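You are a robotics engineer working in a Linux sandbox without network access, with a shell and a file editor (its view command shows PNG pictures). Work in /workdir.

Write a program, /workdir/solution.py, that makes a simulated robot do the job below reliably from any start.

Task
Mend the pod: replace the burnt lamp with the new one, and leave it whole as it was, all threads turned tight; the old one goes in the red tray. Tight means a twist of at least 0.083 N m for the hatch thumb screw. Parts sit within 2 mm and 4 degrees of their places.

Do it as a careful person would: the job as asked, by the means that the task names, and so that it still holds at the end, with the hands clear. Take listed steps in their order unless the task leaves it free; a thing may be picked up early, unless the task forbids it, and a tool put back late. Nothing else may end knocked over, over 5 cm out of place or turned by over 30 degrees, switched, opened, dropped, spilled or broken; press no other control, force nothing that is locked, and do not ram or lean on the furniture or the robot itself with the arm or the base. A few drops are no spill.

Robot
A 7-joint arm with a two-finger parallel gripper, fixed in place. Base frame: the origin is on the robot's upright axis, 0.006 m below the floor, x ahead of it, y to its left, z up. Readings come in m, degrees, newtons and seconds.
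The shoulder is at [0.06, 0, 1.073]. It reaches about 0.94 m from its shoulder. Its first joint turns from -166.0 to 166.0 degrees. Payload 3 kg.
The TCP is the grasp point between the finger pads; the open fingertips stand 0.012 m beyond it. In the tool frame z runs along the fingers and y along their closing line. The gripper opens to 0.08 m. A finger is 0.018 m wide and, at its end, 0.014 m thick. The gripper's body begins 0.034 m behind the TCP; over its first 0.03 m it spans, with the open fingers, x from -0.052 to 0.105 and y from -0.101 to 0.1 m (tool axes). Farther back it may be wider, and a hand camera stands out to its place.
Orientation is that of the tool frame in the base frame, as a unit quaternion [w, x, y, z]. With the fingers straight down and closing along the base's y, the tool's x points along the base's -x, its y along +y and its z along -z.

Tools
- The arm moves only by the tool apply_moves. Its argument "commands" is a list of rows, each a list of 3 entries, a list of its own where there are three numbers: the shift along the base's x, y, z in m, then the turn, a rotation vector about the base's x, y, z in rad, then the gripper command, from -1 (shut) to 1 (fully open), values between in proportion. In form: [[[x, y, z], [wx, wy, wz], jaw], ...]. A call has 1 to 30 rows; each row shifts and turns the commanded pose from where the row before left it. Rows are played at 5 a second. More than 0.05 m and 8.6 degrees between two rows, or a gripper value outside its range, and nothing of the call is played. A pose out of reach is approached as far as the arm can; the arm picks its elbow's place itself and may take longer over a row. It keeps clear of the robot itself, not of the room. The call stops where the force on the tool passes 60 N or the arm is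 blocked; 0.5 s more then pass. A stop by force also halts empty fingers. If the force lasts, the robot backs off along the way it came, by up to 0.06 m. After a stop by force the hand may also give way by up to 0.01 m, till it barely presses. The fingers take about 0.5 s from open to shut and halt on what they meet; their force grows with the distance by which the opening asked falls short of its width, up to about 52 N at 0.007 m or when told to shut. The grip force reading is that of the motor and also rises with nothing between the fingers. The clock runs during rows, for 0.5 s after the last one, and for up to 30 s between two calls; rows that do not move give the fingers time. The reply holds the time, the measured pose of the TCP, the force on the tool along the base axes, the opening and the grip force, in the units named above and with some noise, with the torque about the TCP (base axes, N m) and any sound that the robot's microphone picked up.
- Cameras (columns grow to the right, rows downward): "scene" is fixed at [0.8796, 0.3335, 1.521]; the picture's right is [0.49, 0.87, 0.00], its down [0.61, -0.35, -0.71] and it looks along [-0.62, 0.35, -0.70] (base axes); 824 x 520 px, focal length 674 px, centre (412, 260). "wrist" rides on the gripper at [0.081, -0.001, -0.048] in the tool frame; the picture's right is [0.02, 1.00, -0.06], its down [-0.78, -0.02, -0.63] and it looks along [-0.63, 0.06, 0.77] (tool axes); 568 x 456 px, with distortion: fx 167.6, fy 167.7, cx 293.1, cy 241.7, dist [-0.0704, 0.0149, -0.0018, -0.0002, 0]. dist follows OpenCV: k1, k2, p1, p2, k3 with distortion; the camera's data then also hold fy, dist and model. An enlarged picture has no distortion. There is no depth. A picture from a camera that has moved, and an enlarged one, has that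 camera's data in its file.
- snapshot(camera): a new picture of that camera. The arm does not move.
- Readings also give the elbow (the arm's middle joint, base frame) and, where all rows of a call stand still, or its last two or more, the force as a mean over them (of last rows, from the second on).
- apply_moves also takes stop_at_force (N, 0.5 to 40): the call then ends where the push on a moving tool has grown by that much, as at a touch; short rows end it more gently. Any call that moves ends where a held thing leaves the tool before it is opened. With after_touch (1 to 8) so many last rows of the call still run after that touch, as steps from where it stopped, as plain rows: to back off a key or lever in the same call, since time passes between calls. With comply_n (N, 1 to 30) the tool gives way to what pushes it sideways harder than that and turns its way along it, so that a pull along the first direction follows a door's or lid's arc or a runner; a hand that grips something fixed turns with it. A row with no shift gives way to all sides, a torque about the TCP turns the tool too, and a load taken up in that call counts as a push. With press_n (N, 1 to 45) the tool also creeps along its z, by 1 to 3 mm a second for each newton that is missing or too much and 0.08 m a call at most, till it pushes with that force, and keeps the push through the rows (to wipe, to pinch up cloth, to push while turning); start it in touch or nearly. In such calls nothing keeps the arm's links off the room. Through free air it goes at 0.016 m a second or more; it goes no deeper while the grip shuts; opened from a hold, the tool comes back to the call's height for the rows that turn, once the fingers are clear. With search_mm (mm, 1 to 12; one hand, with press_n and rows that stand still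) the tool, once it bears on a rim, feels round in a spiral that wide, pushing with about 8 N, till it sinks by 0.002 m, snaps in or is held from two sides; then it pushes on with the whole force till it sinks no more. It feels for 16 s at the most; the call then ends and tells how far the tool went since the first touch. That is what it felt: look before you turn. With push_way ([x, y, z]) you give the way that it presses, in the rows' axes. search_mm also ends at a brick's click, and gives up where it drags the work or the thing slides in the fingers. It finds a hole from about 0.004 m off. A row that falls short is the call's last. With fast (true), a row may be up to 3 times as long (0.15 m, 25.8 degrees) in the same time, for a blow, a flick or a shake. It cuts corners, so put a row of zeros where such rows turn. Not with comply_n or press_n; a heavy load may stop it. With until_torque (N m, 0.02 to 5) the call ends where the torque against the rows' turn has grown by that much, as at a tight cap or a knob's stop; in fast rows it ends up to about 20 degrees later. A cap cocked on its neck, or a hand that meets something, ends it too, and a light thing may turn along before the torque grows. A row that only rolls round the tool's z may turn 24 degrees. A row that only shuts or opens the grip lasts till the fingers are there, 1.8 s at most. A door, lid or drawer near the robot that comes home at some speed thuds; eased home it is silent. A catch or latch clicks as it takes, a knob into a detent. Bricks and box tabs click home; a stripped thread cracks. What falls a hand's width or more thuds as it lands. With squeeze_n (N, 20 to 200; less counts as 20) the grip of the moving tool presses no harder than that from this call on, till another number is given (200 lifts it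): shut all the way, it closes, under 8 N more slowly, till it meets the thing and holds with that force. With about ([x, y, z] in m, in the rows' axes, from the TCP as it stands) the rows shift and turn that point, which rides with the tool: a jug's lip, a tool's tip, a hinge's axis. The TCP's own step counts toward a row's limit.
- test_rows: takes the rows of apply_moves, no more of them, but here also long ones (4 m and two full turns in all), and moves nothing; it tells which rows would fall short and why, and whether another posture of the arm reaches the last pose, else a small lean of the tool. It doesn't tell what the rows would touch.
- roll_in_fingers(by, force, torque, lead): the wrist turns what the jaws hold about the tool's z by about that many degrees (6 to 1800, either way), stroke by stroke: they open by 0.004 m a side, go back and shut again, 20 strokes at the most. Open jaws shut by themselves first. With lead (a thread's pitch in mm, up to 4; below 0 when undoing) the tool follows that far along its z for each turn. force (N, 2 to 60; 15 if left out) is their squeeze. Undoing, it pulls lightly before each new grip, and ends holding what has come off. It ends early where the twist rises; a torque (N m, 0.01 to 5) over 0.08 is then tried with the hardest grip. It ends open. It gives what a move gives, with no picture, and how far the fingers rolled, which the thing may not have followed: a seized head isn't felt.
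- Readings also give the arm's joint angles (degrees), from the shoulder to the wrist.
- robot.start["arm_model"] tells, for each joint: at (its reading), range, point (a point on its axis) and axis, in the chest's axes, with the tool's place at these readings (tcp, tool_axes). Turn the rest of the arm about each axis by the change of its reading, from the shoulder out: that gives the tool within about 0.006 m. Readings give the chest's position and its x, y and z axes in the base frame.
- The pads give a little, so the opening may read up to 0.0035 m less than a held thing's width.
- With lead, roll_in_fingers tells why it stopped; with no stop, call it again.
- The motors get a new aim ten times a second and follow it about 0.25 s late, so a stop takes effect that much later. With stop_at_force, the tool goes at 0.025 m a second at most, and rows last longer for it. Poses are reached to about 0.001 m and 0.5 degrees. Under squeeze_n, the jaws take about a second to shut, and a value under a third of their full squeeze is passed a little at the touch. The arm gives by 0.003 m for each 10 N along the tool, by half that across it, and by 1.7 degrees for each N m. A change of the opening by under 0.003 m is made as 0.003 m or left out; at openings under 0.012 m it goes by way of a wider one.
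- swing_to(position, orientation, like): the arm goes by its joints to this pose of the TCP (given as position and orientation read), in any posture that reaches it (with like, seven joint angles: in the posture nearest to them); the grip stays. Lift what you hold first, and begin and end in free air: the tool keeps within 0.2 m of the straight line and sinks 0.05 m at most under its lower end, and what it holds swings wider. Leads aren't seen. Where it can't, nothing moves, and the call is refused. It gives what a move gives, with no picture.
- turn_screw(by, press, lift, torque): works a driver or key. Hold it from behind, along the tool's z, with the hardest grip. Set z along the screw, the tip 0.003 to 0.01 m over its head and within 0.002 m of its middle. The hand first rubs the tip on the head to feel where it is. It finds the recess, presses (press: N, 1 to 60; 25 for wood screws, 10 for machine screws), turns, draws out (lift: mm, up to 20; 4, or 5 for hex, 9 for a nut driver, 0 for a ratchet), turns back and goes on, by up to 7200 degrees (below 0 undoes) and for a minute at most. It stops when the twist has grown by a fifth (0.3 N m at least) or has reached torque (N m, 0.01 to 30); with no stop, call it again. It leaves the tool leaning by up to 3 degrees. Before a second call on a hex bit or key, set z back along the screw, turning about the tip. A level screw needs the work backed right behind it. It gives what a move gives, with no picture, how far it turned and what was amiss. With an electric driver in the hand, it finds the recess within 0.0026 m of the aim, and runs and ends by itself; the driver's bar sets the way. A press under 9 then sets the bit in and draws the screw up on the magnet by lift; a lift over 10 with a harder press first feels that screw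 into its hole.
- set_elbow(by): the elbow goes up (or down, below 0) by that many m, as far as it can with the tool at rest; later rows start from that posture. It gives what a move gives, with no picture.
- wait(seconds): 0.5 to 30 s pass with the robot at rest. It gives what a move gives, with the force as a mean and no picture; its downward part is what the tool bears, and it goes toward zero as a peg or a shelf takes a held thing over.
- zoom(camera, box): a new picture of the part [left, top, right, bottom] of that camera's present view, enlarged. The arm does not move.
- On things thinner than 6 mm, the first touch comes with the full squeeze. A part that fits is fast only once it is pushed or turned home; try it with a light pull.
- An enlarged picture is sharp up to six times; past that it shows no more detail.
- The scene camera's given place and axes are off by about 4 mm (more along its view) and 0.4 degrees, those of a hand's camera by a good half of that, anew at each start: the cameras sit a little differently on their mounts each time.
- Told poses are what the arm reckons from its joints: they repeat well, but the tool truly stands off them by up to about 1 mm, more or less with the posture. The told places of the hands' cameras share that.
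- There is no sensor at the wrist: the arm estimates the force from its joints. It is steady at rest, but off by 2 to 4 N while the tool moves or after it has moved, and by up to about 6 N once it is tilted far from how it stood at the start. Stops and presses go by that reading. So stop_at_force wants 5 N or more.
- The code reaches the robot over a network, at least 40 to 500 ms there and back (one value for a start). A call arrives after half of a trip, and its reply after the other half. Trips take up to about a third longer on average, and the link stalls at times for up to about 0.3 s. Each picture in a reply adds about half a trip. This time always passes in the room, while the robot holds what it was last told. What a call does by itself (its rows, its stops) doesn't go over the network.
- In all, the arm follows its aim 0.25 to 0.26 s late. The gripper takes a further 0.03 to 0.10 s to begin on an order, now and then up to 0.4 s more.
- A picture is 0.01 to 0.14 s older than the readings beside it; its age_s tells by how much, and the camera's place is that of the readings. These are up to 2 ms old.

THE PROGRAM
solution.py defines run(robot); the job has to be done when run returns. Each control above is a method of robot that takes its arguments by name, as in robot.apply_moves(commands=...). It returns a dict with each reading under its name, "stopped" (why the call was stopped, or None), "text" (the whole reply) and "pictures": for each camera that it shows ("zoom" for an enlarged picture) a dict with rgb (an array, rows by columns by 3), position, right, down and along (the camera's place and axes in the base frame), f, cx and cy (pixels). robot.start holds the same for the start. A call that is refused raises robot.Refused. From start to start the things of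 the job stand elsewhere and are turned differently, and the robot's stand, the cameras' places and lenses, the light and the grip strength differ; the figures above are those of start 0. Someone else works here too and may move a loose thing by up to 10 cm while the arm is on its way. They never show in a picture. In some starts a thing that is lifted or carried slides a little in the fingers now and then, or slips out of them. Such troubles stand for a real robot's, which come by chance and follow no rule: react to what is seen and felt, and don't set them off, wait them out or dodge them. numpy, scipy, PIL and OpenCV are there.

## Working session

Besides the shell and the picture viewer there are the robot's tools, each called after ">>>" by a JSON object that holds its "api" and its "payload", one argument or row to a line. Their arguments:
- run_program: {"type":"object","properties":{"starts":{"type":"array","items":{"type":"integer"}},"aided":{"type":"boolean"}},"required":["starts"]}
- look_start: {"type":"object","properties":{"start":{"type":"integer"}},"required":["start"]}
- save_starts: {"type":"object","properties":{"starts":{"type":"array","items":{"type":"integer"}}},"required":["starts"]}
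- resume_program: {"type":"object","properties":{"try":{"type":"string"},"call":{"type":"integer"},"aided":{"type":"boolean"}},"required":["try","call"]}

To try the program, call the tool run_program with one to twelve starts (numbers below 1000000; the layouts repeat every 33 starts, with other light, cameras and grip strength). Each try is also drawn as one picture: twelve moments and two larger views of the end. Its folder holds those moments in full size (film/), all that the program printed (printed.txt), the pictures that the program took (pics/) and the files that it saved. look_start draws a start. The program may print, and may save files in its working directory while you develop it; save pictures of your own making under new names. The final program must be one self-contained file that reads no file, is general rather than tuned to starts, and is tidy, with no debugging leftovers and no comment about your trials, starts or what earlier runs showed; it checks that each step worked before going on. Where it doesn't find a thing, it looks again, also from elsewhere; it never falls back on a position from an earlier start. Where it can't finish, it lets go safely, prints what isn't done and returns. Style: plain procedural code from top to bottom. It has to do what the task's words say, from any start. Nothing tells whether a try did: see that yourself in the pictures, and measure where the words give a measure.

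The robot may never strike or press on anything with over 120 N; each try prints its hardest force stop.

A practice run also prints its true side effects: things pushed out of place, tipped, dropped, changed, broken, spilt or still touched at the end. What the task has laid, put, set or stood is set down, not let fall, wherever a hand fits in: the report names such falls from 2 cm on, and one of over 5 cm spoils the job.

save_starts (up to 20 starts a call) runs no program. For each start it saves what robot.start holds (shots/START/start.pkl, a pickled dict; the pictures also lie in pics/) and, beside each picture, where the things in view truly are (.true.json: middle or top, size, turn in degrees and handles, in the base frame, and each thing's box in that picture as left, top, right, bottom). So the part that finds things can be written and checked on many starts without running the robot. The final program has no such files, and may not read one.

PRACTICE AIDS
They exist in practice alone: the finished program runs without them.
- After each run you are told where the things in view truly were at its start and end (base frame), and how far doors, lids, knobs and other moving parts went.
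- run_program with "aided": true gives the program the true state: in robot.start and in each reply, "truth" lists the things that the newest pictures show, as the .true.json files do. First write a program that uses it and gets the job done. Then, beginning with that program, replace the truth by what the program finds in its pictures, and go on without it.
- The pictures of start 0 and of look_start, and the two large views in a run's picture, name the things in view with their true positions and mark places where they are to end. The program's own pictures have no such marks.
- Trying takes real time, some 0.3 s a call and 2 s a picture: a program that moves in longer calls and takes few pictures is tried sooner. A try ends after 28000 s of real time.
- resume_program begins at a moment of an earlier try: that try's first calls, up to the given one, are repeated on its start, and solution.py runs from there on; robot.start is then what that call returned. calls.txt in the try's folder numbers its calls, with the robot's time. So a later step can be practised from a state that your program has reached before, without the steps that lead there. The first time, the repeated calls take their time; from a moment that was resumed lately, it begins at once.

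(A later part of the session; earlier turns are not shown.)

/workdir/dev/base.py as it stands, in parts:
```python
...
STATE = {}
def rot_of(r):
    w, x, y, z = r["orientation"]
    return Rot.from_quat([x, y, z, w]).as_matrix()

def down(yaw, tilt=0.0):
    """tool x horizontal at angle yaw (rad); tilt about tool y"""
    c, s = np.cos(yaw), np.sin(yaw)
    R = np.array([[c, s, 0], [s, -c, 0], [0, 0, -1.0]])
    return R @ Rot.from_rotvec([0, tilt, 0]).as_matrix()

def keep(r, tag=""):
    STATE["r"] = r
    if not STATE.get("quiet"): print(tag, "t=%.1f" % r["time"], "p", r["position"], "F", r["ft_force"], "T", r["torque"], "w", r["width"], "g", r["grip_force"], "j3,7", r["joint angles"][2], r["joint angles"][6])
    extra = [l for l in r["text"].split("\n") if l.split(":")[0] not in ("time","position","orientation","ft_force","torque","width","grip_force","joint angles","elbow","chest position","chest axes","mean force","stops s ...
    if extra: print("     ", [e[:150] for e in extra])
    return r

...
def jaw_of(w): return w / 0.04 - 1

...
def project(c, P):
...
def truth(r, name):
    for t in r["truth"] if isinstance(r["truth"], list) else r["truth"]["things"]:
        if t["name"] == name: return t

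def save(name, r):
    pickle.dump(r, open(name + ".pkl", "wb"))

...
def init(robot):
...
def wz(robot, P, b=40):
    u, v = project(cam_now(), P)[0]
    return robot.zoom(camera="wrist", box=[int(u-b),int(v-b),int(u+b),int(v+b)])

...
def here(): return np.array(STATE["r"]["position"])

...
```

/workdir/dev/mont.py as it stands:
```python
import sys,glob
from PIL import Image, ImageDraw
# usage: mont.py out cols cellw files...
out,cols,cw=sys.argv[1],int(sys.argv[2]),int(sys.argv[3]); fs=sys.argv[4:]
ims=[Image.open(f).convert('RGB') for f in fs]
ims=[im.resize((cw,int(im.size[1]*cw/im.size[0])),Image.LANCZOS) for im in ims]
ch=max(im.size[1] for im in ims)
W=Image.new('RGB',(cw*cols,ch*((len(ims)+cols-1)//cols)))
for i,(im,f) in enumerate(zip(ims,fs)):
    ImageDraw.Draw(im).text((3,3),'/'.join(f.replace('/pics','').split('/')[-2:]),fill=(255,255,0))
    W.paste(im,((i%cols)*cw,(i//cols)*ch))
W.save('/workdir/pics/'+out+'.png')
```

>>> {"api": "resume_program", "payload": {
  "try": "014_start0",
  "call": 108,
  "aided": true
}}

```text
start 0: the program ran to its end; ended at 392 s after 29 calls; force stops 0; side effects: none; picture: runs/015_start0/film.png
truly, at the start (base frame, m): pod hatch middle [0.322, 0.677, 0.82], turned -4.0 degrees; new lamp middle [0.517, 0.602, 0.76], turned 35.0 degrees; hatch thumb screw middle [0.359, 0.674, 0.827], turned 3.0 degrees; red tray top [0.088, 0.696, 0.758], turned -167.0 degrees
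truly, at the end (base frame, m): pod hatch middle [0.321, 0.677, 0.829], turned -6.0 degrees; hatch thumb screw middle [0.358, 0.673, 0.83], turned 157.0 degrees; burnt lamp middle [0.085, 0.696, 0.764], turned -5.0 degrees; red tray top [0.086, 0.697, 0.758], turned -167.0 degrees; engine pod middle [0.317, 0.677, 0.79], turned -6.0 degrees; engine pod board middle [0.306, 0.665, 0.757], turned -3.0 degrees; engine pod leaflet middle [0.415, 0.958, 0.878], turned 13.0 degrees; red tray middle [0.086, 0.697, 0.762], turned -167.0 degrees
63]]
    TRUE hatch thumb screw [[0.357, 0.675, 0.851], 107.0, 0, [0.839, 0.862]]
## 0.016 p [0.3168, 0.6774, 0.8569] F [-1.1, -1.1, 2.1] w 0.0113
    TRUE pod hatch [[0.32, 0.678, 0.837], -5.0, 0, [0.818, 0.856]]
    TRUE hatch thumb screw [[0.357, 0.675, 0.843], 107.0, 0, [0.832, 0.855]]
      ["stopped in row 5: the force on the tool changed by as much as was asked; the commanded pose now lies on the row's line, as far along as the tool got"]
## 0.012 p [0.3168, 0.6774, 0.8565] F [-0.9, -0.8, 0.5] w 0.0113
    TRUE pod hatch [[0.32, 0.678, 0.837], -5.0, 1, [0.818, 0.856]]
    TRUE hatch thumb screw [[0.357, 0.675, 0.843], 107.0, 1, [0.831, 0.854]]
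      ["stopped in row 4: the force on the tool changed by as much as was asked; the commanded pose now lies on the row's line, as far along as the tool got"]
## 0.008 p [0.3168, 0.6774, 0.857] F [-1.8, -0.8, 0.3] w 0.0113
    TRUE pod hatch [[0.32, 0.678, 0.837], -4.0, 0, [0.819, 0.856]]
    TRUE hatch thumb screw [[0.357, 0.675, 0.843], 107.0, 0, [0.832, 0.855]]
      ["stopped in row 4: the force on the tool changed by as much as was asked; the commanded pose now lies on the row's line, as far along as the tool got"]
## 0.004 p [0.3169, 0.6775, 0.857] F [-1.5, -2.2, 1.2] w 0.0113
    TRUE pod hatch [[0.32, 0.678, 0.837], -4.0, 0, [0.819, 0.856]]
    TRUE hatch thumb screw [[0.357, 0.675, 0.843], 107.0, 0, [0.832, 0.855]]
      ["stopped in row 4: the force on the tool changed by as much as was asked; the commanded pose now lies on the row's line, as far along as the tool got"]
## -0.003 p [0.3169, 0.6773, 0.8568] F [-0.8, -1.7, -0.9] w 0.0113
    TRUE pod hatch [[0.32, 0.677, 0.837], -5.0, 0, [0.818, 0.856]]
    TRUE hatch thumb screw [[0.357, 0.675, 0.843], 107.0, 0, [0.832, 0.855]]
## open p [0.3169, 0.6773, 0.8569] F [-0.7, -1.0, -1.1] w 0.0283
    TRUE pod hatch [[0.322, 0.677, 0.829], -5.0, 9, [0.802, 0.856]]
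    TRUE hatch thumb screw [[0.359, 0.674, 0.832], 109.0, 0, [0.82, 0.843]]
    TRUE engine pod [[0.317, 0.677, 0.79], -5.0, 0, [0.754, 0.827]]
## at screw p [0.3587, 0.6745, 0.8451] F [-0.1, 0.3, -0.6] w 0.0283
      ['fingers rolled: 996.0', 'strokes: 8', 'stopped: the twist at the wrist rose to the torque asked for']
## roll p [0.3602, 0.6719, 0.8466] F [-0.4, -0.4, 0.1] w 0.0238
    TRUE hatch thumb screw [[0.359, 0.673, 0.83], 157.0, 0, [0.818, 0.841]]
    TRUE pod hatch [[0.321, 0.677, 0.829], -6.0, 9, [0.801, 0.856]]
    TRUE engine pod [[0.317, 0.677, 0.79], -6.0, 0, [0.754, 0.827]]
390.3
```

```bash
cd /workdir; d=$(ls -d runs/* | tail -1); python3 dev/mont.py c 3 540 $d/pics/*zoom.png; cut -c1-130 $d/printed.txt | head -24
```

```text
 t=289.6 p [0.3094, 0.6818, 0.82] F [-1.1, -6.7, 39.5] T [-0.13, 0.22, 0.0] w 0.0144 g 52.1 j3,7 31.7 -88.9
      ['heard: snap']
## up2 p [0.3095, 0.682, 0.82] F [1.4, -6.0, 36.7] w 0.0144
## press1 p [0.308, 0.6779, 0.8203] F [0.4, 0.3, 0.9] w 0.0144
## open p [0.3078, 0.6777, 0.8206] F [-0.5, -1.4, 1.7] w 0.0284
    TRUE new lamp [[0.307, 0.678, 0.81], -5.0, 0, [0.804, 0.816]]
## at p [0.3126, 0.6013, 0.7921] F [0.2, -0.6, -0.4] w 0.0284
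    TRUE pod hatch [[0.316, 0.601, 0.773], -5.0, 0, [0.754, 0.791]]
    TRUE engine pod [[0.317, 0.677, 0.79], -5.0, 0, [0.754, 0.827]]
## 0.024 p [0.317, 0.6773, 0.8642] F [-0.7, -1.0, -0.5] w 0.0113
    TRUE pod hatch [[0.321, 0.677, 0.845], -5.0, 0, [0.826, 0.863]]
    TRUE hatch thumb screw [[0.357, 0.675, 0.851], 107.0, 0, [0.839, 0.862]]
## 0.016 p [0.3168, 0.6774, 0.8569] F [-1.1, -1.1, 2.1] w 0.0113
    TRUE pod hatch [[0.32, 0.678, 0.837], -5.0, 0, [0.818, 0.856]]
    TRUE hatch thumb screw [[0.357, 0.675, 0.843], 107.0, 0, [0.832, 0.855]]
      ["stopped in row 5: the force on the tool changed by as much as was asked; the commanded pose now lies on the row's line, as
## 0.012 p [0.3168, 0.6774, 0.8565] F [-0.9, -0.8, 0.5] w 0.0113
    TRUE pod hatch [[0.32, 0.678, 0.837], -5.0, 1, [0.818, 0.856]]
    TRUE hatch thumb screw [[0.357, 0.675, 0.843], 107.0, 1, [0.831, 0.854]]
      ["stopped in row 4: the force on the tool changed by as much as was asked; the commanded pose now lies on the row's line, as
## 0.008 p [0.3168, 0.6774, 0.857] F [-1.8, -0.8, 0.3] w 0.0113
    TRUE pod hatch [[0.32, 0.678, 0.837], -4.0, 0, [0.819, 0.856]]
    TRUE hatch thumb screw [[0.357, 0.675, 0.843], 107.0, 0, [0.832, 0.855]]
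      ["stopped in row 4: the force on the tool changed by as much as was asked; the commanded pose now lies on the row's line, as
```

View /workdir/pics/c.png

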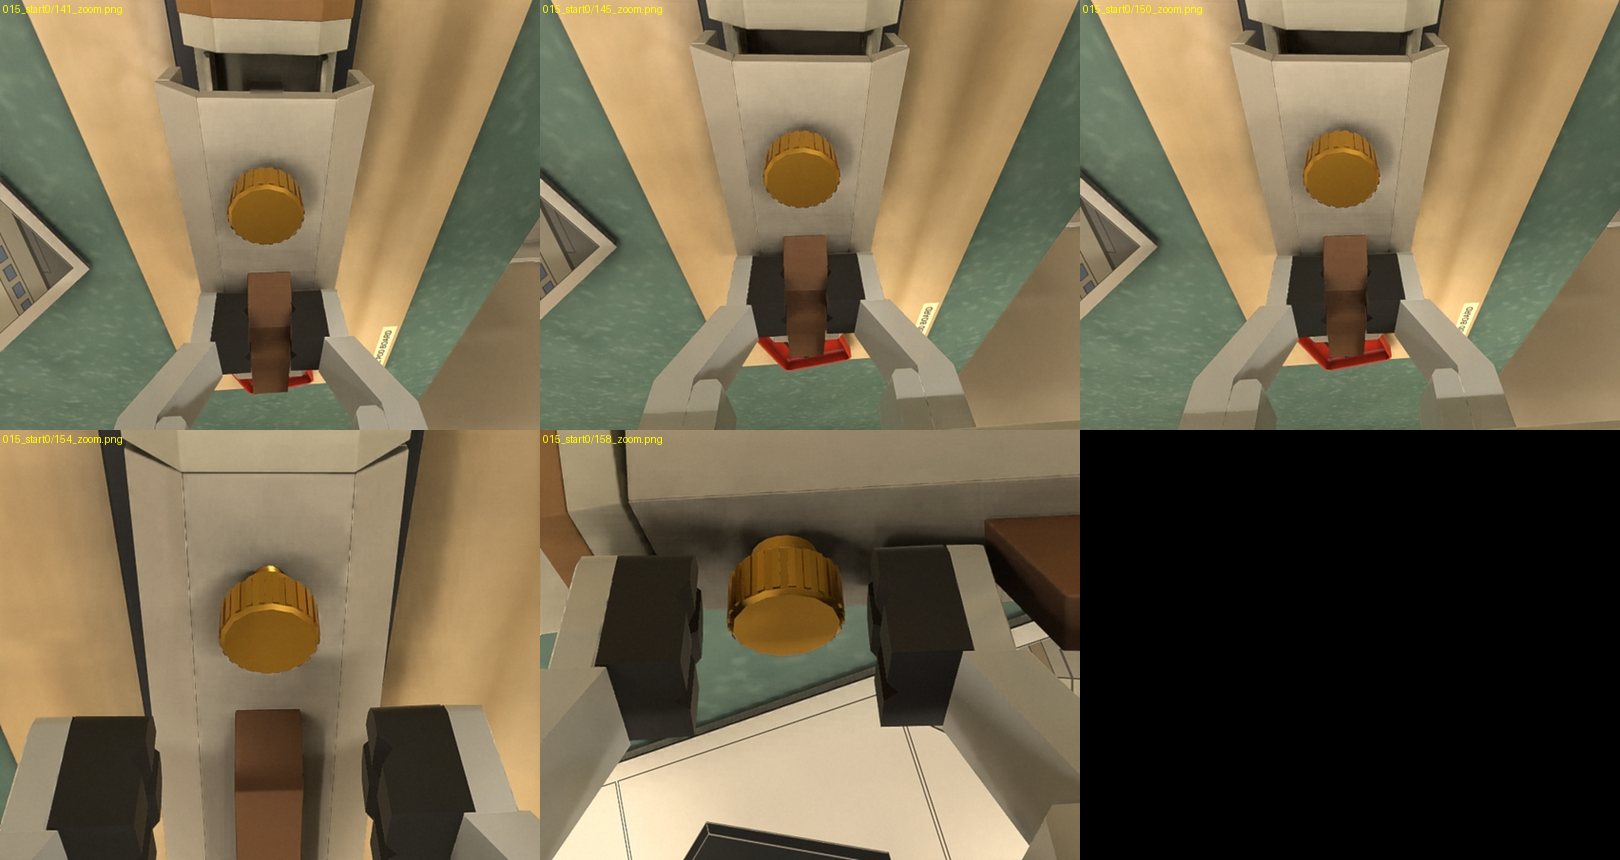

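```bash
cd /workdir; cat >> dev/base.py <<'EOF'

SH = np.array([0.06, 0, 1.073])
def split(p, R):
    z = R[:, 2]; ax = np.cross([0, 0, -1.0], z); n = np.linalg.norm(ax)
    lean = ax / n * np.arctan2(n, -z[2]) if n > 1e-9 else np.zeros(3)
    x = Rot.from_rotvec(-lean).apply(R[:, 0]); az = np.arctan2(p[1], p[0] - 0.06)
    lo = az - np.radians(310)
    return lean, lo + (np.arctan2(x[1], x[0]) - lo) % (2 * np.pi)

def go2(robot, p, R, jaw=None, step=0.03, rest=2, **kw):
    r = STATE["r"]
    p0, R0 = STATE.get("cmd") or (np.array(r["position"]), rot_of(r))
    if jaw is not None: STATE["jaw"] = jaw
    l0, y0 = split(p0, R0); l1, y1 = split(p, R)
    n = int(max(1, np.ceil(np.linalg.norm(p - p0) / step), np.ceil((abs(y1 - y0) + np.linalg.norm(l1 - l0)) / 0.14)))
    rows = []; Rp = R0
    for i in range(1, n + 1):
        Ri = Rot.from_rotvec(l0 + (l1 - l0) * i / n).as_matrix() @ down(y0 + (y1 - y0) * i / n)
        rows.append([((p - p0) / n).tolist(), Rot.from_matrix(Ri @ Rp.T).as_rotvec().tolist(), float(STATE["jaw"])]); Rp = Ri
    rows += [[[0,0,0],[0,0,0],float(STATE["jaw"])]] * rest
    for i in range(0, len(rows), 30):
        r = keep(robot.apply_moves(commands=rows[i:i + 30], **kw), "go")
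        if r["stopped"] or "out of reach" in r["text"]:
            STATE["cmd"] = None; return r
    STATE["cmd"] = (np.array(p), R)
    return r

def shot(robot, name, P, b):
    z = wz(robot, P, b) if b else robot.snapshot(camera="wrist")
    c = dict(z["pictures"]["zoom" if b else "wrist"]); r = STATE["r"]
    c.update(tcp=np.array(r["position"]), R=rot_of(r), width=r["width"], truth=z.get("truth"), joints=r["joint angles"])
    save(name, c)
    return c
EOF
cat > dev/e10.py <<'EOF'

def within(p, rmax=0.79):
    d = p - SH; r = np.hypot(d[0], d[1])
    return p if r < rmax else np.r_[SH[:2] + d[:2] * rmax / r, p[2]]

def run(robot):
    r = init(robot); STATE["quiet"] = 1
    h = truth(r, "pod hatch"); a = np.radians(h["yaw"]); u = np.array([np.cos(a), np.sin(a), 0]); v = np.array([-u[1], u[0], 0]); Z = np.array([0, 0, 1.])
    H = np.array(h["centre"]); H[2] = h["foot_top_z"][1]
    go2(robot, within(H + 0.14 * Z + 0.03 * v), down(a - np.pi / 2))
    shot(robot, "over", H, 0); shot(robot, "overz", H - 0.04 * Z, 110)
    for i, (dy, tilt, off) in enumerate(((-180, 0, 0.03 * Z + 0.02 * u), (-90, 0, 0.03 * Z), (-90, 25, 0.035 * Z - 0.03 * v), (45, 0, 0.03 * Z), (0, 0, 0.07 * Z - 0.05 * u), (0, 0, 0.03 * Z))):
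        go2(robot, within(H + off), down(a + np.radians(dy), np.radians(-tilt)))
        shot(robot, "v%d" % i, H + 0.018 * u - 0.006 * Z, 80)
    R = down(a)
    go2(robot, H - 0.06 * v + 0.03 * Z, down(a, np.radians(25)))
    shot(robot, "f0", here(), 90)
    go2(robot, H - 0.06 * v + 0.03 * Z, down(a, np.radians(25)), jaw=jaw_of(0.028), rest=4)
    shot(robot, "f1", here(), 50)
    go2(robot, H + 0.03 * Z - 0.008 * u, R, jaw=-1, rest=4)
    for k in range(2):
        go2(robot, H + 0.02 * Z - 0.008 * u, R)
        go2(robot, H + 0.004 * Z - 0.008 * u, R, step=0.0008, stop_at_force=6, rest=0); print("touch", here(), STATE["r"]["ft_force"], H[2])
    save("touch", here())
    T = H + 0.03 * Z
    go2(robot, T, R, jaw=1)
    for k in range(3):
        T = T + np.array([0.003, -0.002, 0.002]) * (-1) ** k
        go2(robot, T, R); es = []
        for i in range(5):
            e = T - here(); es.append(np.round([e @ u * 1e3, e @ v * 1e3, e[2] * 1e3], 1).tolist())
            go2(robot, STATE["cmd"][0] + 0.7 * e, R)
        print(es, np.round(np.degrees(Rot.from_matrix(R @ rot_of(STATE["r"]).T).as_rotvec()), 2))
    l = truth(STATE["r"], "new lamp") or truth(r, "new lamp"); N = np.array(l["centre"]); az = np.arctan2(N[1], N[0] - 0.06)
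    for i, dy in enumerate((-20, -130)):
        Rl = down(az + np.radians(dy))
        go2(robot, within(N + 0.11 * Z - 0.03 * Rl[:, 0]), Rl)
        shot(robot, "l%d" % i, N, 50)
EOF
cat dev/base.py dev/e10.py > solution.py
```

```text
(no output)
```

>>> {"api": "run_program", "payload": {
  "starts": [0,1,2,3,5,9,14,15],
  "aided": true
}}

```text
start 0: the program ran to its end; ended at 67 s after 49 calls; force stops 0; side effects: none; picture: runs/016_start0/film.png
truly, at the start (base frame, m): pod hatch middle [0.322, 0.677, 0.82], turned -4.0 degrees; new lamp middle [0.517, 0.602, 0.76], turned 35.0 degrees; hatch thumb screw middle [0.359, 0.674, 0.827], turned 3.0 degrees; red tray top [0.088, 0.696, 0.758], turned -167.0 degrees
truly, at the end (base frame, m): pod hatch middle [0.322, 0.677, 0.82], turned -4.0 degrees; new lamp middle [0.517, 0.602, 0.76], turned 35.0 degrees; hatch thumb screw middle [0.359, 0.674, 0.827], turned 3.0 degrees; red tray top [0.088, 0.696, 0.758], turned -167.0 degrees; engine pod middle [0.318, 0.677, 0.79], turned -4.0 degrees; engine pod board middle [0.308, 0.663, 0.757], turned -3.0 degrees; engine pod leaflet middle [0.415, 0.958, 0.878], turned 13.0 degrees; red tray middle [0.088, 0.696, 0.762], turned -167.0 degrees
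 t=0.0 p [0.0979, 0.3618, 1.0713] F [0.0, 0.0, 0.1] T [0.0, 0.0, 0.0] w 0.08 g 0.1 j3,7 7.3 80.2
      ["stopped in row 12: the force on the tool changed by as much as was asked; the commanded pose now lies on the row's line, as far along as the tool got"]
touch [0.3145 0.6771 0.852 ] [-1.3, 1.2, -0.1] 0.839
      ["stopped in row 12: the force on the tool changed by as much as was asked; the commanded pose now lies on the row's line, as far along as the tool got"]
touch [0.3143 0.6775 0.8521] [-0.7, -1.4, 0.9] 0.839
[[0.4, -0.4, -0.3], [-0.8, -0.1, 0.8], [0.7, 0.5, -0.4], [0.1, -0.5, -0.2], [0.1, -0.5, -0.2]] [0.   0.   0.01]
[[0.3, -0.5, 0.2], [0.3, -0.5, 0.1], [-0.3, 0.8, -0.3], [0.2, -0.8, 0.2], [-0.5, 0.8, -0.1]] [0.   0.   0.01]
[[0.5, -0.4, 0.1], [-0.4, -0.0, -0.1], [-0.4, -0.0, -0.1], [0.5, -0.4, 0.1], [-0.3, -0.0, 0.2]] [0.   0.   0.01]

start 1: the program ran to its end; ended at 80 s after 49 calls; force stops 0; side effects: none; picture: runs/016_start1/film.png
truly, at the start (base frame, m): pod hatch middle [0.224, 0.686, 0.818], turned -12.0 degrees; new lamp middle [0.372, 0.694, 0.755], turned 135.0 degrees; hatch thumb screw middle [0.262, 0.678, 0.824], turned -12.0 degrees; red tray top [-0.01, 0.717, 0.753], turned -101.0 degrees; red tray middle [-0.01, 0.717, 0.757], turned -101.0 degrees
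truly, at the end (base frame, m): pod hatch middle [0.224, 0.686, 0.818], turned -12.0 degrees; new lamp middle [0.372, 0.694, 0.755], turned 135.0 degrees; hatch thumb screw middle [0.262, 0.678, 0.824], turned -12.0 degrees; engine pod middle [0.22, 0.687, 0.787], turned -12.0 degrees; engine pod board middle [0.212, 0.672, 0.751], turned 2.0 degrees; engine pod leaflet middle [0.185, 0.967, 0.873], turned 13.0 degrees; red tray middle [-0.01, 0.717, 0.757], turned -101.0 degrees
 t=0.0 p [-0.1131, 0.4451, 1.0957] F [0.0, 0.0, 0.0] T [0.0, 0.0, -0.01] w 0.0799 g 0.1 j3,7 27.7 105.2
      ["stopped in row 15: the force on the tool changed by as much as was asked; the commanded pose now lies on the row's line, as far along as the tool got"]
touch [0.2162 0.6877 0.8495] [0.9, 0.0, 0.3] 0.837
      ["stopped in row 12: the force on the tool changed by as much as was asked; the commanded pose now lies on the row's line, as far along as the tool got"]
touch [0.2164 0.6883 0.8492] [-0.9, -0.8, 1.4] 0.837
[[-0.1, 1.0, 0.2], [-0.1, 0.1, 0.2], [-0.1, 0.1, 0.1], [-0.1, 0.1, 0.1], [-0.1, 0.1, 0.1]] [ 0.09 -0.24  0.17]
[[-0.3, 0.4, 0.0], [-0.3, 0.4, -0.1], [0.6, 0.1, -0.2], [-0.4, 0.2, -0.3], [-0.4, 0.2, -0.2]] [-0.02 -0.23  0.17]
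[[-0.0, 0.2, 0.1], [-0.0, 0.1, 0.0], [-0.0, 0.1, 0.0], [-0.0, 0.1, 0.0], [-0.0, 0.2, 0.0]] [ 0.09 -0.24  0.17]

start 2: the program ran to its end; ended at 67 s after 49 calls; force stops 0; side effects: none; picture: runs/016_start2/film.png
truly, at the start (base frame, m): pod hatch middle [0.696, 0.447, 0.818], turned -60.0 degrees; new lamp middle [0.795, 0.221, 0.757], turned 138.0 degrees; hatch thumb screw middle [0.715, 0.415, 0.825], turned 154.0 degrees; red tray top [0.529, 0.618, 0.754], turned -13.0 degrees
truly, at the end (base frame, m): pod hatch middle [0.696, 0.448, 0.818], turned -60.0 degrees; new lamp middle [0.795, 0.221, 0.757], turned 138.0 degrees; hatch thumb screw middle [0.715, 0.415, 0.825], turned 154.0 degrees; red tray top [0.529, 0.618, 0.754], turned -13.0 degrees; engine pod middle [0.693, 0.451, 0.787], turned -60.0 degrees; engine pod board middle [0.679, 0.451, 0.753], turned -41.0 degrees; yellow duster middle [1.086, 0.036, 0.76], its own corners [[1.089, 0.138, 0.742], [1.183, 0.077, 0.742], [1.044, 0.052, 0.781], [0.966, 0.067, 0.742]], 23% lying open; engine pod leaflet middle [0.961, 0.645, 0.874], turned -26.0 degrees
 t=0.0 p [0.0998, 0.3686, 1.0545] F [0.0, 0.0, 0.0] T [-0.01, 0.0, 0.01] w 0.0799 g 0.0 j3,7 7.6 80.1
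      ["stopped in row 15: the force on the tool changed by as much as was asked; the commanded pose now lies on the row's line, as far along as the tool got"]
touch [0.6926 0.4542 0.8494] [-0.1, 1.2, 1.1] 0.837
      ["stopped in row 14: the force on the tool changed by as much as was asked; the commanded pose now lies on the row's line, as far along as the tool got"]
touch [0.692  0.4537 0.849 ] [-0.1, 1.7, 1.3] 0.837
[[0.0, 0.7, 0.2], [-0.1, -0.4, 0.0], [-0.2, -0.3, 0.0], [0.4, 0.5, 0.0], [-0.3, -0.2, -0.2]] [0.07 0.36 0.  ]
[[-0.3, -0.2, 0.1], [-0.3, -0.2, 0.1], [-0.3, -0.2, 0.1], [0.4, 1.1, 0.0], [-0.1, 0.0, 0.1]] [0.07 0.36 0.  ]
[[0.2, 0.1, 0.1], [0.2, 0.1, 0.1], [0.2, 0.1, 0.2], [-0.5, -0.1, -0.4], [-0.4, -0.1, -0.3]] [0.07 0.36 0.  ]

start 3: the program ran to its end; ended at 76 s after 49 calls; force stops 0; side effects: none; picture: runs/016_start3/film.png
truly, at the start (base frame, m): pod hatch middle [0.593, 0.46, 0.816], turned -63.0 degrees; new lamp middle [0.751, 0.298, 0.756], turned -153.0 degrees; hatch thumb screw middle [0.61, 0.427, 0.823], turned -80.0 degrees; red tray top [0.412, 0.661, 0.754], turned 135.0 degrees; engine pod middle [0.591, 0.464, 0.786], turned -63.0 degrees; engine pod board middle [0.561, 0.445, 0.753], turned -46.0 degrees; red tray middle [0.412, 0.661, 0.758], turned 135.0 degrees
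truly, at the end (base frame, m): pod hatch middle [0.593, 0.46, 0.816], turned -62.0 degrees; new lamp middle [0.751, 0.299, 0.756], turned -153.0 degrees; hatch thumb screw middle [0.61, 0.427, 0.823], turned -80.0 degrees; red tray top [0.412, 0.661, 0.754], turned 135.0 degrees; engine pod middle [0.591, 0.464, 0.786], turned -63.0 degrees; engine pod board middle [0.561, 0.445, 0.753], turned -46.0 degrees; white tray middle [1.101, 0.221, 0.755], turned -49.0 degrees; engine pod leaflet middle [0.729, 0.706, 0.873], turned -66.0 degrees; yellow duster middle [0.93, -0.004, 0.759], its own corners [[0.942, 0.097, 0.741], [1.031, 0.028, 0.741], [0.89, 0.015, 0.78], [0.814, 0.038, 0.742]], 23% lying open
 t=0.0 p [0.3615, 0.381, 1.099] F [-0.1, -0.1, 0.0] T [0.0, -0.01, -0.01] w 0.0799 g 0.1 j3,7 0.0 51.6
      ["stopped in row 14: the force on the tool changed by as much as was asked; the commanded pose now lies on the row's line, as far along as the tool got"]
touch [0.5883 0.4675 0.8474] [-0.3, -2.6, 2.6] 0.835
      ["stopped in row 13: the force on the tool changed by as much as was asked; the commanded pose now lies on the row's line, as far along as the tool got"]
touch [0.5888 0.4665 0.8474] [-1.2, -2.2, 2.5] 0.835
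[[0.5, -0.7, 0.2], [-0.1, 0.2, 0.2], [-0.1, 0.2, 0.2], [-0.1, 0.2, 0.2], [-0.1, 0.2, 0.2]] [ 0.11 -0.47 -0.07]
[[0.7, -0.5, -0.1], [-0.0, 0.1, 0.0], [0.0, 0.2, 0.0], [0.0, 0.2, 0.0], [0.0, 0.2, 0.0]] [ 0.11 -0.47 -0.07]
[[-0.1, -0.4, -0.2], [-0.1, -0.4, -0.2], [0.6, 0.1, 0.0], [0.6, 0.1, 0.1], [-0.8, 0.3, 0.1]] [ 0.11 -0.47 -0.07]

start 5: the program ran to its end; ended at 66 s after 49 calls; force stops 0; side effects: none; picture: runs/016_start5/film.png
truly, at the start (base frame, m): pod hatch middle [0.332, 0.693, 0.829], turned -3.0 degrees; new lamp middle [0.47, 0.559, 0.756], turned 119.0 degrees; hatch thumb screw middle [0.371, 0.691, 0.836], turned 168.0 degrees; red tray top [0.08, 0.742, 0.763], turned -10.0 degrees; engine pod middle [0.328, 0.694, 0.797], turned -3.0 degrees; engine pod board middle [0.348, 0.695, 0.762], turned -3.0 degrees
truly, at the end (base frame, m): pod hatch middle [0.333, 0.694, 0.829], turned -3.0 degrees; new lamp middle [0.47, 0.559, 0.756], turned 119.0 degrees; hatch thumb screw middle [0.371, 0.691, 0.836], turned 168.0 degrees; red tray top [0.08, 0.742, 0.763], turned -10.0 degrees; engine pod middle [0.328, 0.694, 0.797], turned -3.0 degrees; engine pod board middle [0.348, 0.695, 0.762], turned -3.0 degrees; red tray middle [0.08, 0.742, 0.767], turned -10.0 degrees
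 t=0.0 p [0.3162, 0.4529, 1.0716] F [0.0, 0.0, 0.0] T [0.0, 0.0, 0.0] w 0.08 g 0.0 j3,7 1.6 60.3
      ["stopped in row 14: the force on the tool changed by as much as was asked; the commanded pose now lies on the row's line, as far along as the tool got"]
touch [0.3243 0.6939 0.8615] [0.7, 0.3, 0.5] 0.848
      ["stopped in row 13: the force on the tool changed by as much as was asked; the commanded pose now lies on the row's line, as far along as the tool got"]
touch [0.3236 0.6932 0.8614] [0.9, 0.1, 0.9] 0.848
[[-0.2, 0.7, 0.2], [0.5, -0.7, 0.1], [-0.3, -0.1, -0.1], [-0.3, -0.1, -0.1], [-0.0, 0.7, 0.3]] [0.   0.   0.44]
[[0.2, 0.3, 0.1], [0.2, 0.3, 0.1], [-0.3, -0.7, 0.2], [-0.0, 0.4, 0.1], [-0.1, 0.4, 0.1]] [0.   0.   0.44]
[[-0.2, -0.6, -0.1], [0.3, 0.5, 0.0], [0.3, 0.5, 0.0], [-0.1, -0.6, -0.1], [-0.1, -0.6, -0.1]] [0.   0.   0.44]

start 9: the program ran to its end; ended at 67 s after 49 calls; force stops 0; side effects: none; picture: runs/016_start9/film.png
truly, at the start (base frame, m): pod hatch middle [0.364, 0.716, 0.821], turned 14.0 degrees; new lamp middle [0.53, 0.573, 0.761], turned 75.0 degrees; hatch thumb screw middle [0.4, 0.725, 0.828], turned -173.0 degrees; red tray top [0.171, 0.751, 0.759], turned 137.0 degrees; engine pod middle [0.36, 0.715, 0.791], turned 14.0 degrees; engine pod board middle [0.376, 0.689, 0.757], turned -3.0 degrees
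truly, at the end (base frame, m): pod hatch middle [0.364, 0.716, 0.821], turned 14.0 degrees; new lamp middle [0.53, 0.573, 0.761], turned 75.0 degrees; hatch thumb screw middle [0.4, 0.725, 0.828], turned -173.0 degrees; red tray top [0.171, 0.751, 0.759], turned 137.0 degrees; engine pod board middle [0.376, 0.689, 0.757], turned -3.0 degrees; engine pod middle [0.36, 0.715, 0.791], turned 14.0 degrees; red tray middle [0.171, 0.751, 0.763], turned 137.0 degrees; engine pod leaflet middle [0.289, 0.955, 0.878], turned -8.0 degrees; yellow duster middle [0.953, 0.613, 0.764], its own corners [[0.892, 0.696, 0.746], [1.004, 0.705, 0.746], [0.91, 0.6, 0.786], [0.839, 0.564, 0.747]], 23% lying open
 t=0.0 p [0.3529, 0.4343, 1.0696] F [0.1, -0.1, 0.0] T [0.02, 0.02, 0.0] w 0.08 g 0.0 j3,7 0.3 56.0
      ["stopped in row 14: the force on the tool changed by as much as was asked; the commanded pose now lies on the row's line, as far along as the tool got"]
touch [0.3564 0.7144 0.8506] [-0.6, -0.6, 1.7] 0.839
      ["stopped in row 17: the force on the tool changed by as much as was asked; the commanded pose now lies on the row's line, as far along as the tool got"]
touch [0.3555 0.7141 0.8505] [-2.3, -0.7, 1.8] 0.839
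[[-0.4, 0.5, 0.1], [-0.4, 0.5, 0.2], [0.5, -0.3, -0.1], [-0.4, -0.6, 0.0], [-0.6, 0.2, -0.2]] [-0.34 -0.04  0.33]
[[-0.7, 0.9, 0.1], [0.6, 0.0, 0.2], [0.6, 0.0, 0.2], [-0.6, -0.2, 0.1], [-0.7, -0.1, 0.1]] [-0.34 -0.04  0.33]
[[0.3, -0.2, 0.5], [-0.0, 0.6, -0.6], [-0.9, -0.5, 0.6], [0.3, 0.7, -0.1], [0.3, -0.3, 0.3]] [-0.34 -0.04  0.33]

start 14: the program ran to its end; ended at 73 s after 49 calls; force stops 0; side effects: none; picture: runs/016_start14/film.png
truly, at the start (base frame, m): pod hatch middle [0.325, 0.753, 0.823], turned -10.0 degrees; new lamp middle [0.51, 0.614, 0.752], turned 1.0 degrees; hatch thumb screw middle [0.362, 0.746, 0.829], turned -10.0 degrees; red tray top [0.042, 0.782, 0.759], turned 93.0 degrees; red tray middle [0.042, 0.782, 0.763], turned 93.0 degrees
truly, at the end (base frame, m): pod hatch middle [0.325, 0.753, 0.823], turned -10.0 degrees; new lamp middle [0.51, 0.614, 0.752], turned 1.0 degrees; hatch thumb screw middle [0.362, 0.746, 0.829], turned -10.0 degrees; red tray top [0.042, 0.782, 0.759], turned 93.0 degrees; engine pod middle [0.32, 0.753, 0.792], turned -10.0 degrees; engine pod board middle [0.305, 0.752, 0.758], turned 3.0 degrees; yellow duster middle [0.886, 0.737, 0.764], its own corners [[0.817, 0.812, 0.746], [0.927, 0.834, 0.746], [0.845, 0.719, 0.786], [0.778, 0.676, 0.747]], 23% lying open; engine pod leaflet middle [0.377, 1.04, 0.878], turned 5.0 degrees
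 t=0.0 p [-0.0173, 0.4842, 1.0869] F [0.0, 0.0, 0.0] T [-0.01, 0.01, 0.0] w 0.08 g 0.2 j3,7 43.6 90.3
      ["stopped in row 14: the force on the tool changed by as much as was asked; the commanded pose now lies on the row's line, as far along as the tool got"]
touch [0.3163 0.7556 0.8539] [-0.5, -0.3, -0.5] 0.842
      ["stopped in row 15: the force on the tool changed by as much as was asked; the commanded pose now lies on the row's line, as far along as the tool got"]
touch [0.317  0.7543 0.8541] [-1.0, -0.1, -1.4] 0.842
[[-0.1, 0.4, 0.1], [-0.1, 0.5, 0.1], [-0.5, -0.5, 0.2], [0.2, 0.1, -0.6], [0.1, 0.0, 0.6]] [-0.33  0.14  0.1 ]
[[-0.3, -0.4, -0.3], [0.4, 0.3, 0.5], [0.4, 0.3, 0.5], [-0.7, 0.8, -0.6], [0.2, -0.3, 0.0]] [-0.33  0.14  0.1 ]
[[-0.6, 0.2, 0.4], [0.5, -0.0, 0.4], [-0.6, 0.1, 0.2], [0.4, -0.0, -0.7], [-0.3, 0.1, 0.1]] [-0.33  0.14  0.1 ]

start 15: the program ran to its end; ended at 74 s after 49 calls; force stops 0; side effects: none; picture: runs/016_start15/film.png
truly, at the start (base frame, m): pod hatch middle [0.765, 0.363, 0.812], turned -55.0 degrees; new lamp middle [0.888, 0.12, 0.751], turned -10.0 degrees; hatch thumb screw middle [0.786, 0.332, 0.818], turned -55.0 degrees; red tray top [0.622, 0.537, 0.749], turned -14.0 degrees
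truly, at the end (base frame, m): pod hatch middle [0.765, 0.363, 0.812], turned -55.0 degrees; new lamp middle [0.888, 0.12, 0.751], turned -10.0 degrees; hatch thumb screw middle [0.786, 0.332, 0.818], turned -55.0 degrees; red tray top [0.622, 0.537, 0.749], turned -14.0 degrees; engine pod middle [0.763, 0.367, 0.781], turned -55.0 degrees; engine pod board middle [0.752, 0.363, 0.747], turned -42.0 degrees; yellow duster middle [1.154, -0.057, 0.754], its own corners [[1.158, 0.045, 0.737], [1.252, -0.017, 0.737], [1.112, -0.041, 0.776], [1.035, -0.024, 0.737]], 23% lying open; engine pod leaflet middle [1.045, 0.525, 0.868], turned -60.0 degrees
 t=0.0 p [0.3548, 0.1918, 1.1072] F [-0.1, 0.0, 0.0] T [-0.01, -0.01, 0.0] w 0.08 g 0.1 j3,7 1.0 32.5
      ["stopped in row 14: the force on the tool changed by as much as was asked; the commanded pose now lies on the row's line, as far along as the tool got"]
touch [0.7622 0.3688 0.843 ] [-0.5, -0.2, 0.4] 0.831
      ["stopped in row 15: the force on the tool changed by as much as was asked; the commanded pose now lies on the row's line, as far along as the tool got"]
touch [0.7603 0.3696 0.843 ] [-0.2, -0.6, -2.0] 0.831
[[0.6, 0.7, 0.3], [-0.3, -0.8, 0.1], [0.2, 0.2, -0.2], [0.0, 0.2, -0.2], [0.0, 0.2, -0.2]] [ 0.15  0.05 -0.08]
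[[0.6, 0.2, -0.3], [0.5, 0.2, -0.4], [-0.5, 0.2, 0.4], [-0.5, 0.2, 0.4], [0.5, -0.8, -0.2]] [ 0.15  0.05 -0.08]
[[0.3, 0.5, 0.3], [0.4, -0.0, -0.2], [0.4, -0.1, -0.2], [0.4, -0.1, -0.2], [-0.8, -0.1, -0.1]] [ 0.15  0.05 -0.08]
```

```bash
cd /workdir; ls runs
```

```text
002_start1
004_start0
005_start0
006_start0
007_start0
009_start0
010_start0
011_start0
012_start0
013_start0
014_start0
015_start0
016_start0
016_start1
016_start14
016_start15
016_start2
016_start3
016_start5
016_start9
```

```bash
cd /workdir; python3 dev/mont.py c 4 420 runs/016_start1/pics/*zoom.png $(ls runs/016_start1/pics/*wrist.png | tail -1)
```

```text
(no output)
```

View /workdir/pics/c.png

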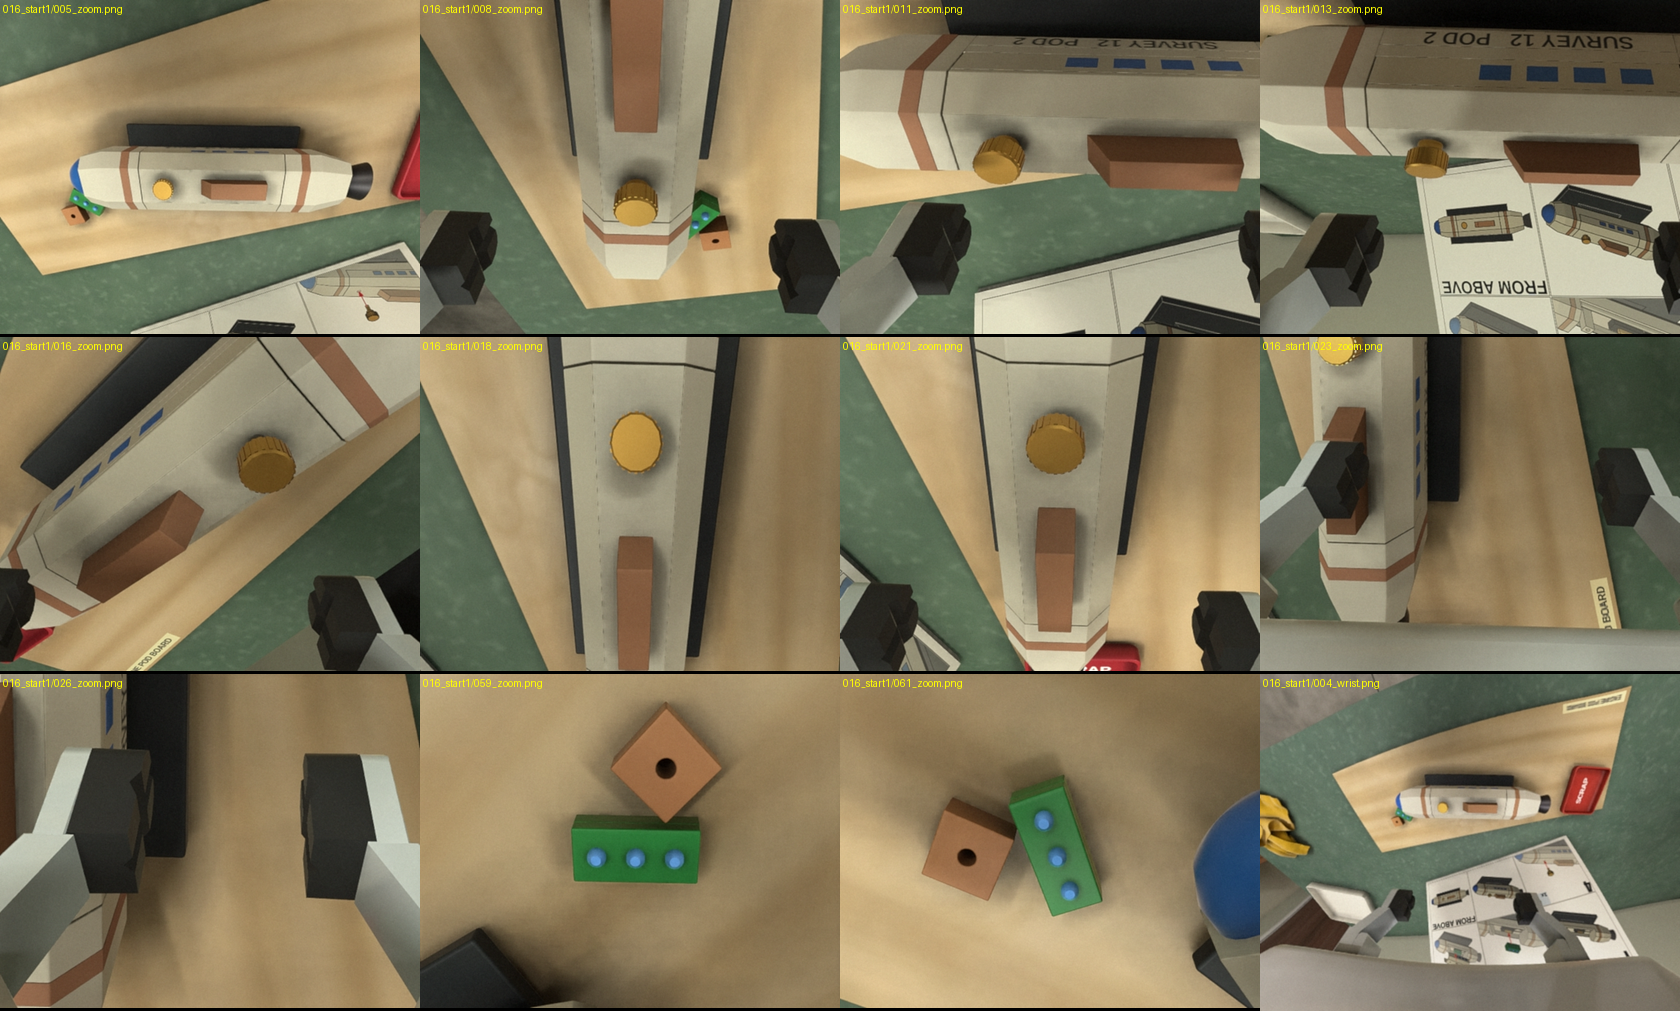

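```bash
cd /workdir; cat > dev/rect.py <<'EOF'
exec(open('/workdir/dev/base.py').read())
import json
from PIL import Image
def L(f): return pickle.load(open('/workdir/runs/'+f+'.pkl','rb'))
def C(f):
    c={k:np.array(v) for k,v in json.load(open('/workdir/runs/'+f+'.json')).items()}; c['rgb']=np.array(Image.open('/workdir/runs/'+f+'.png').convert('RGB')); return c
def rect(c,O,e1,e2,r1,r2,k=6):
    a=np.arange(r1[0]*k,r1[1]*k)/k/1000; b=np.arange(r2[1]*k,r2[0]*k,-1)/k/1000
    A,B=np.meshgrid(a,b); P=O+A[...,None]*e1+B[...,None]*e2
    uv=project(c,P.reshape(-1,3)).reshape(A.shape+(2,)).astype(np.float32)
    im=cv2.remap(c['rgb'],uv[...,0]-.5,uv[...,1]-.5,cv2.INTER_LINEAR)
    for x in range(-200,200,10):
        if r1[0]<x<r1[1]:
            cv2.putText(im,str(x),((x-r1[0])*k-10,12),0,0.4,(0,255,255))
            for y in range(-200,200,10): cv2.circle(im,((x-r1[0])*k,(r2[1]-y)*k),1,(0,255,255),-1)
    for y in range(-200,200,10): cv2.putText(im,str(y),(0,(r2[1]-y)*k+4),0,0.4,(0,255,255))
    return im
EOF
python3 - <<'EOF'
exec(open('/workdir/dev/rect.py').read())
a=np.radians(-4.3); u=np.array([np.cos(a),np.sin(a),0]); v=np.array([-u[1],u[0],0]); Z=np.array([0,0,1.]); O=np.array([0.318,0.677,0.8265])
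ims=[rect(L('016_start0/overz'),O,u,v,(-140,140),(-35,35)), rect(L('016_start0/v4'),O,u,v,(-140,140),(-28,28)), rect(L('016_start0/v2'),O-0.006*v,u,Z,(-140,140),(-5,22)), rect(L('016_start0/v2'),O-0.0238*v,u,Z,(-140,140),(-40,0))]
Image.fromarray(np.vstack(ims)).save('pics/c.png')
EOF
```

```text
(no output)
```

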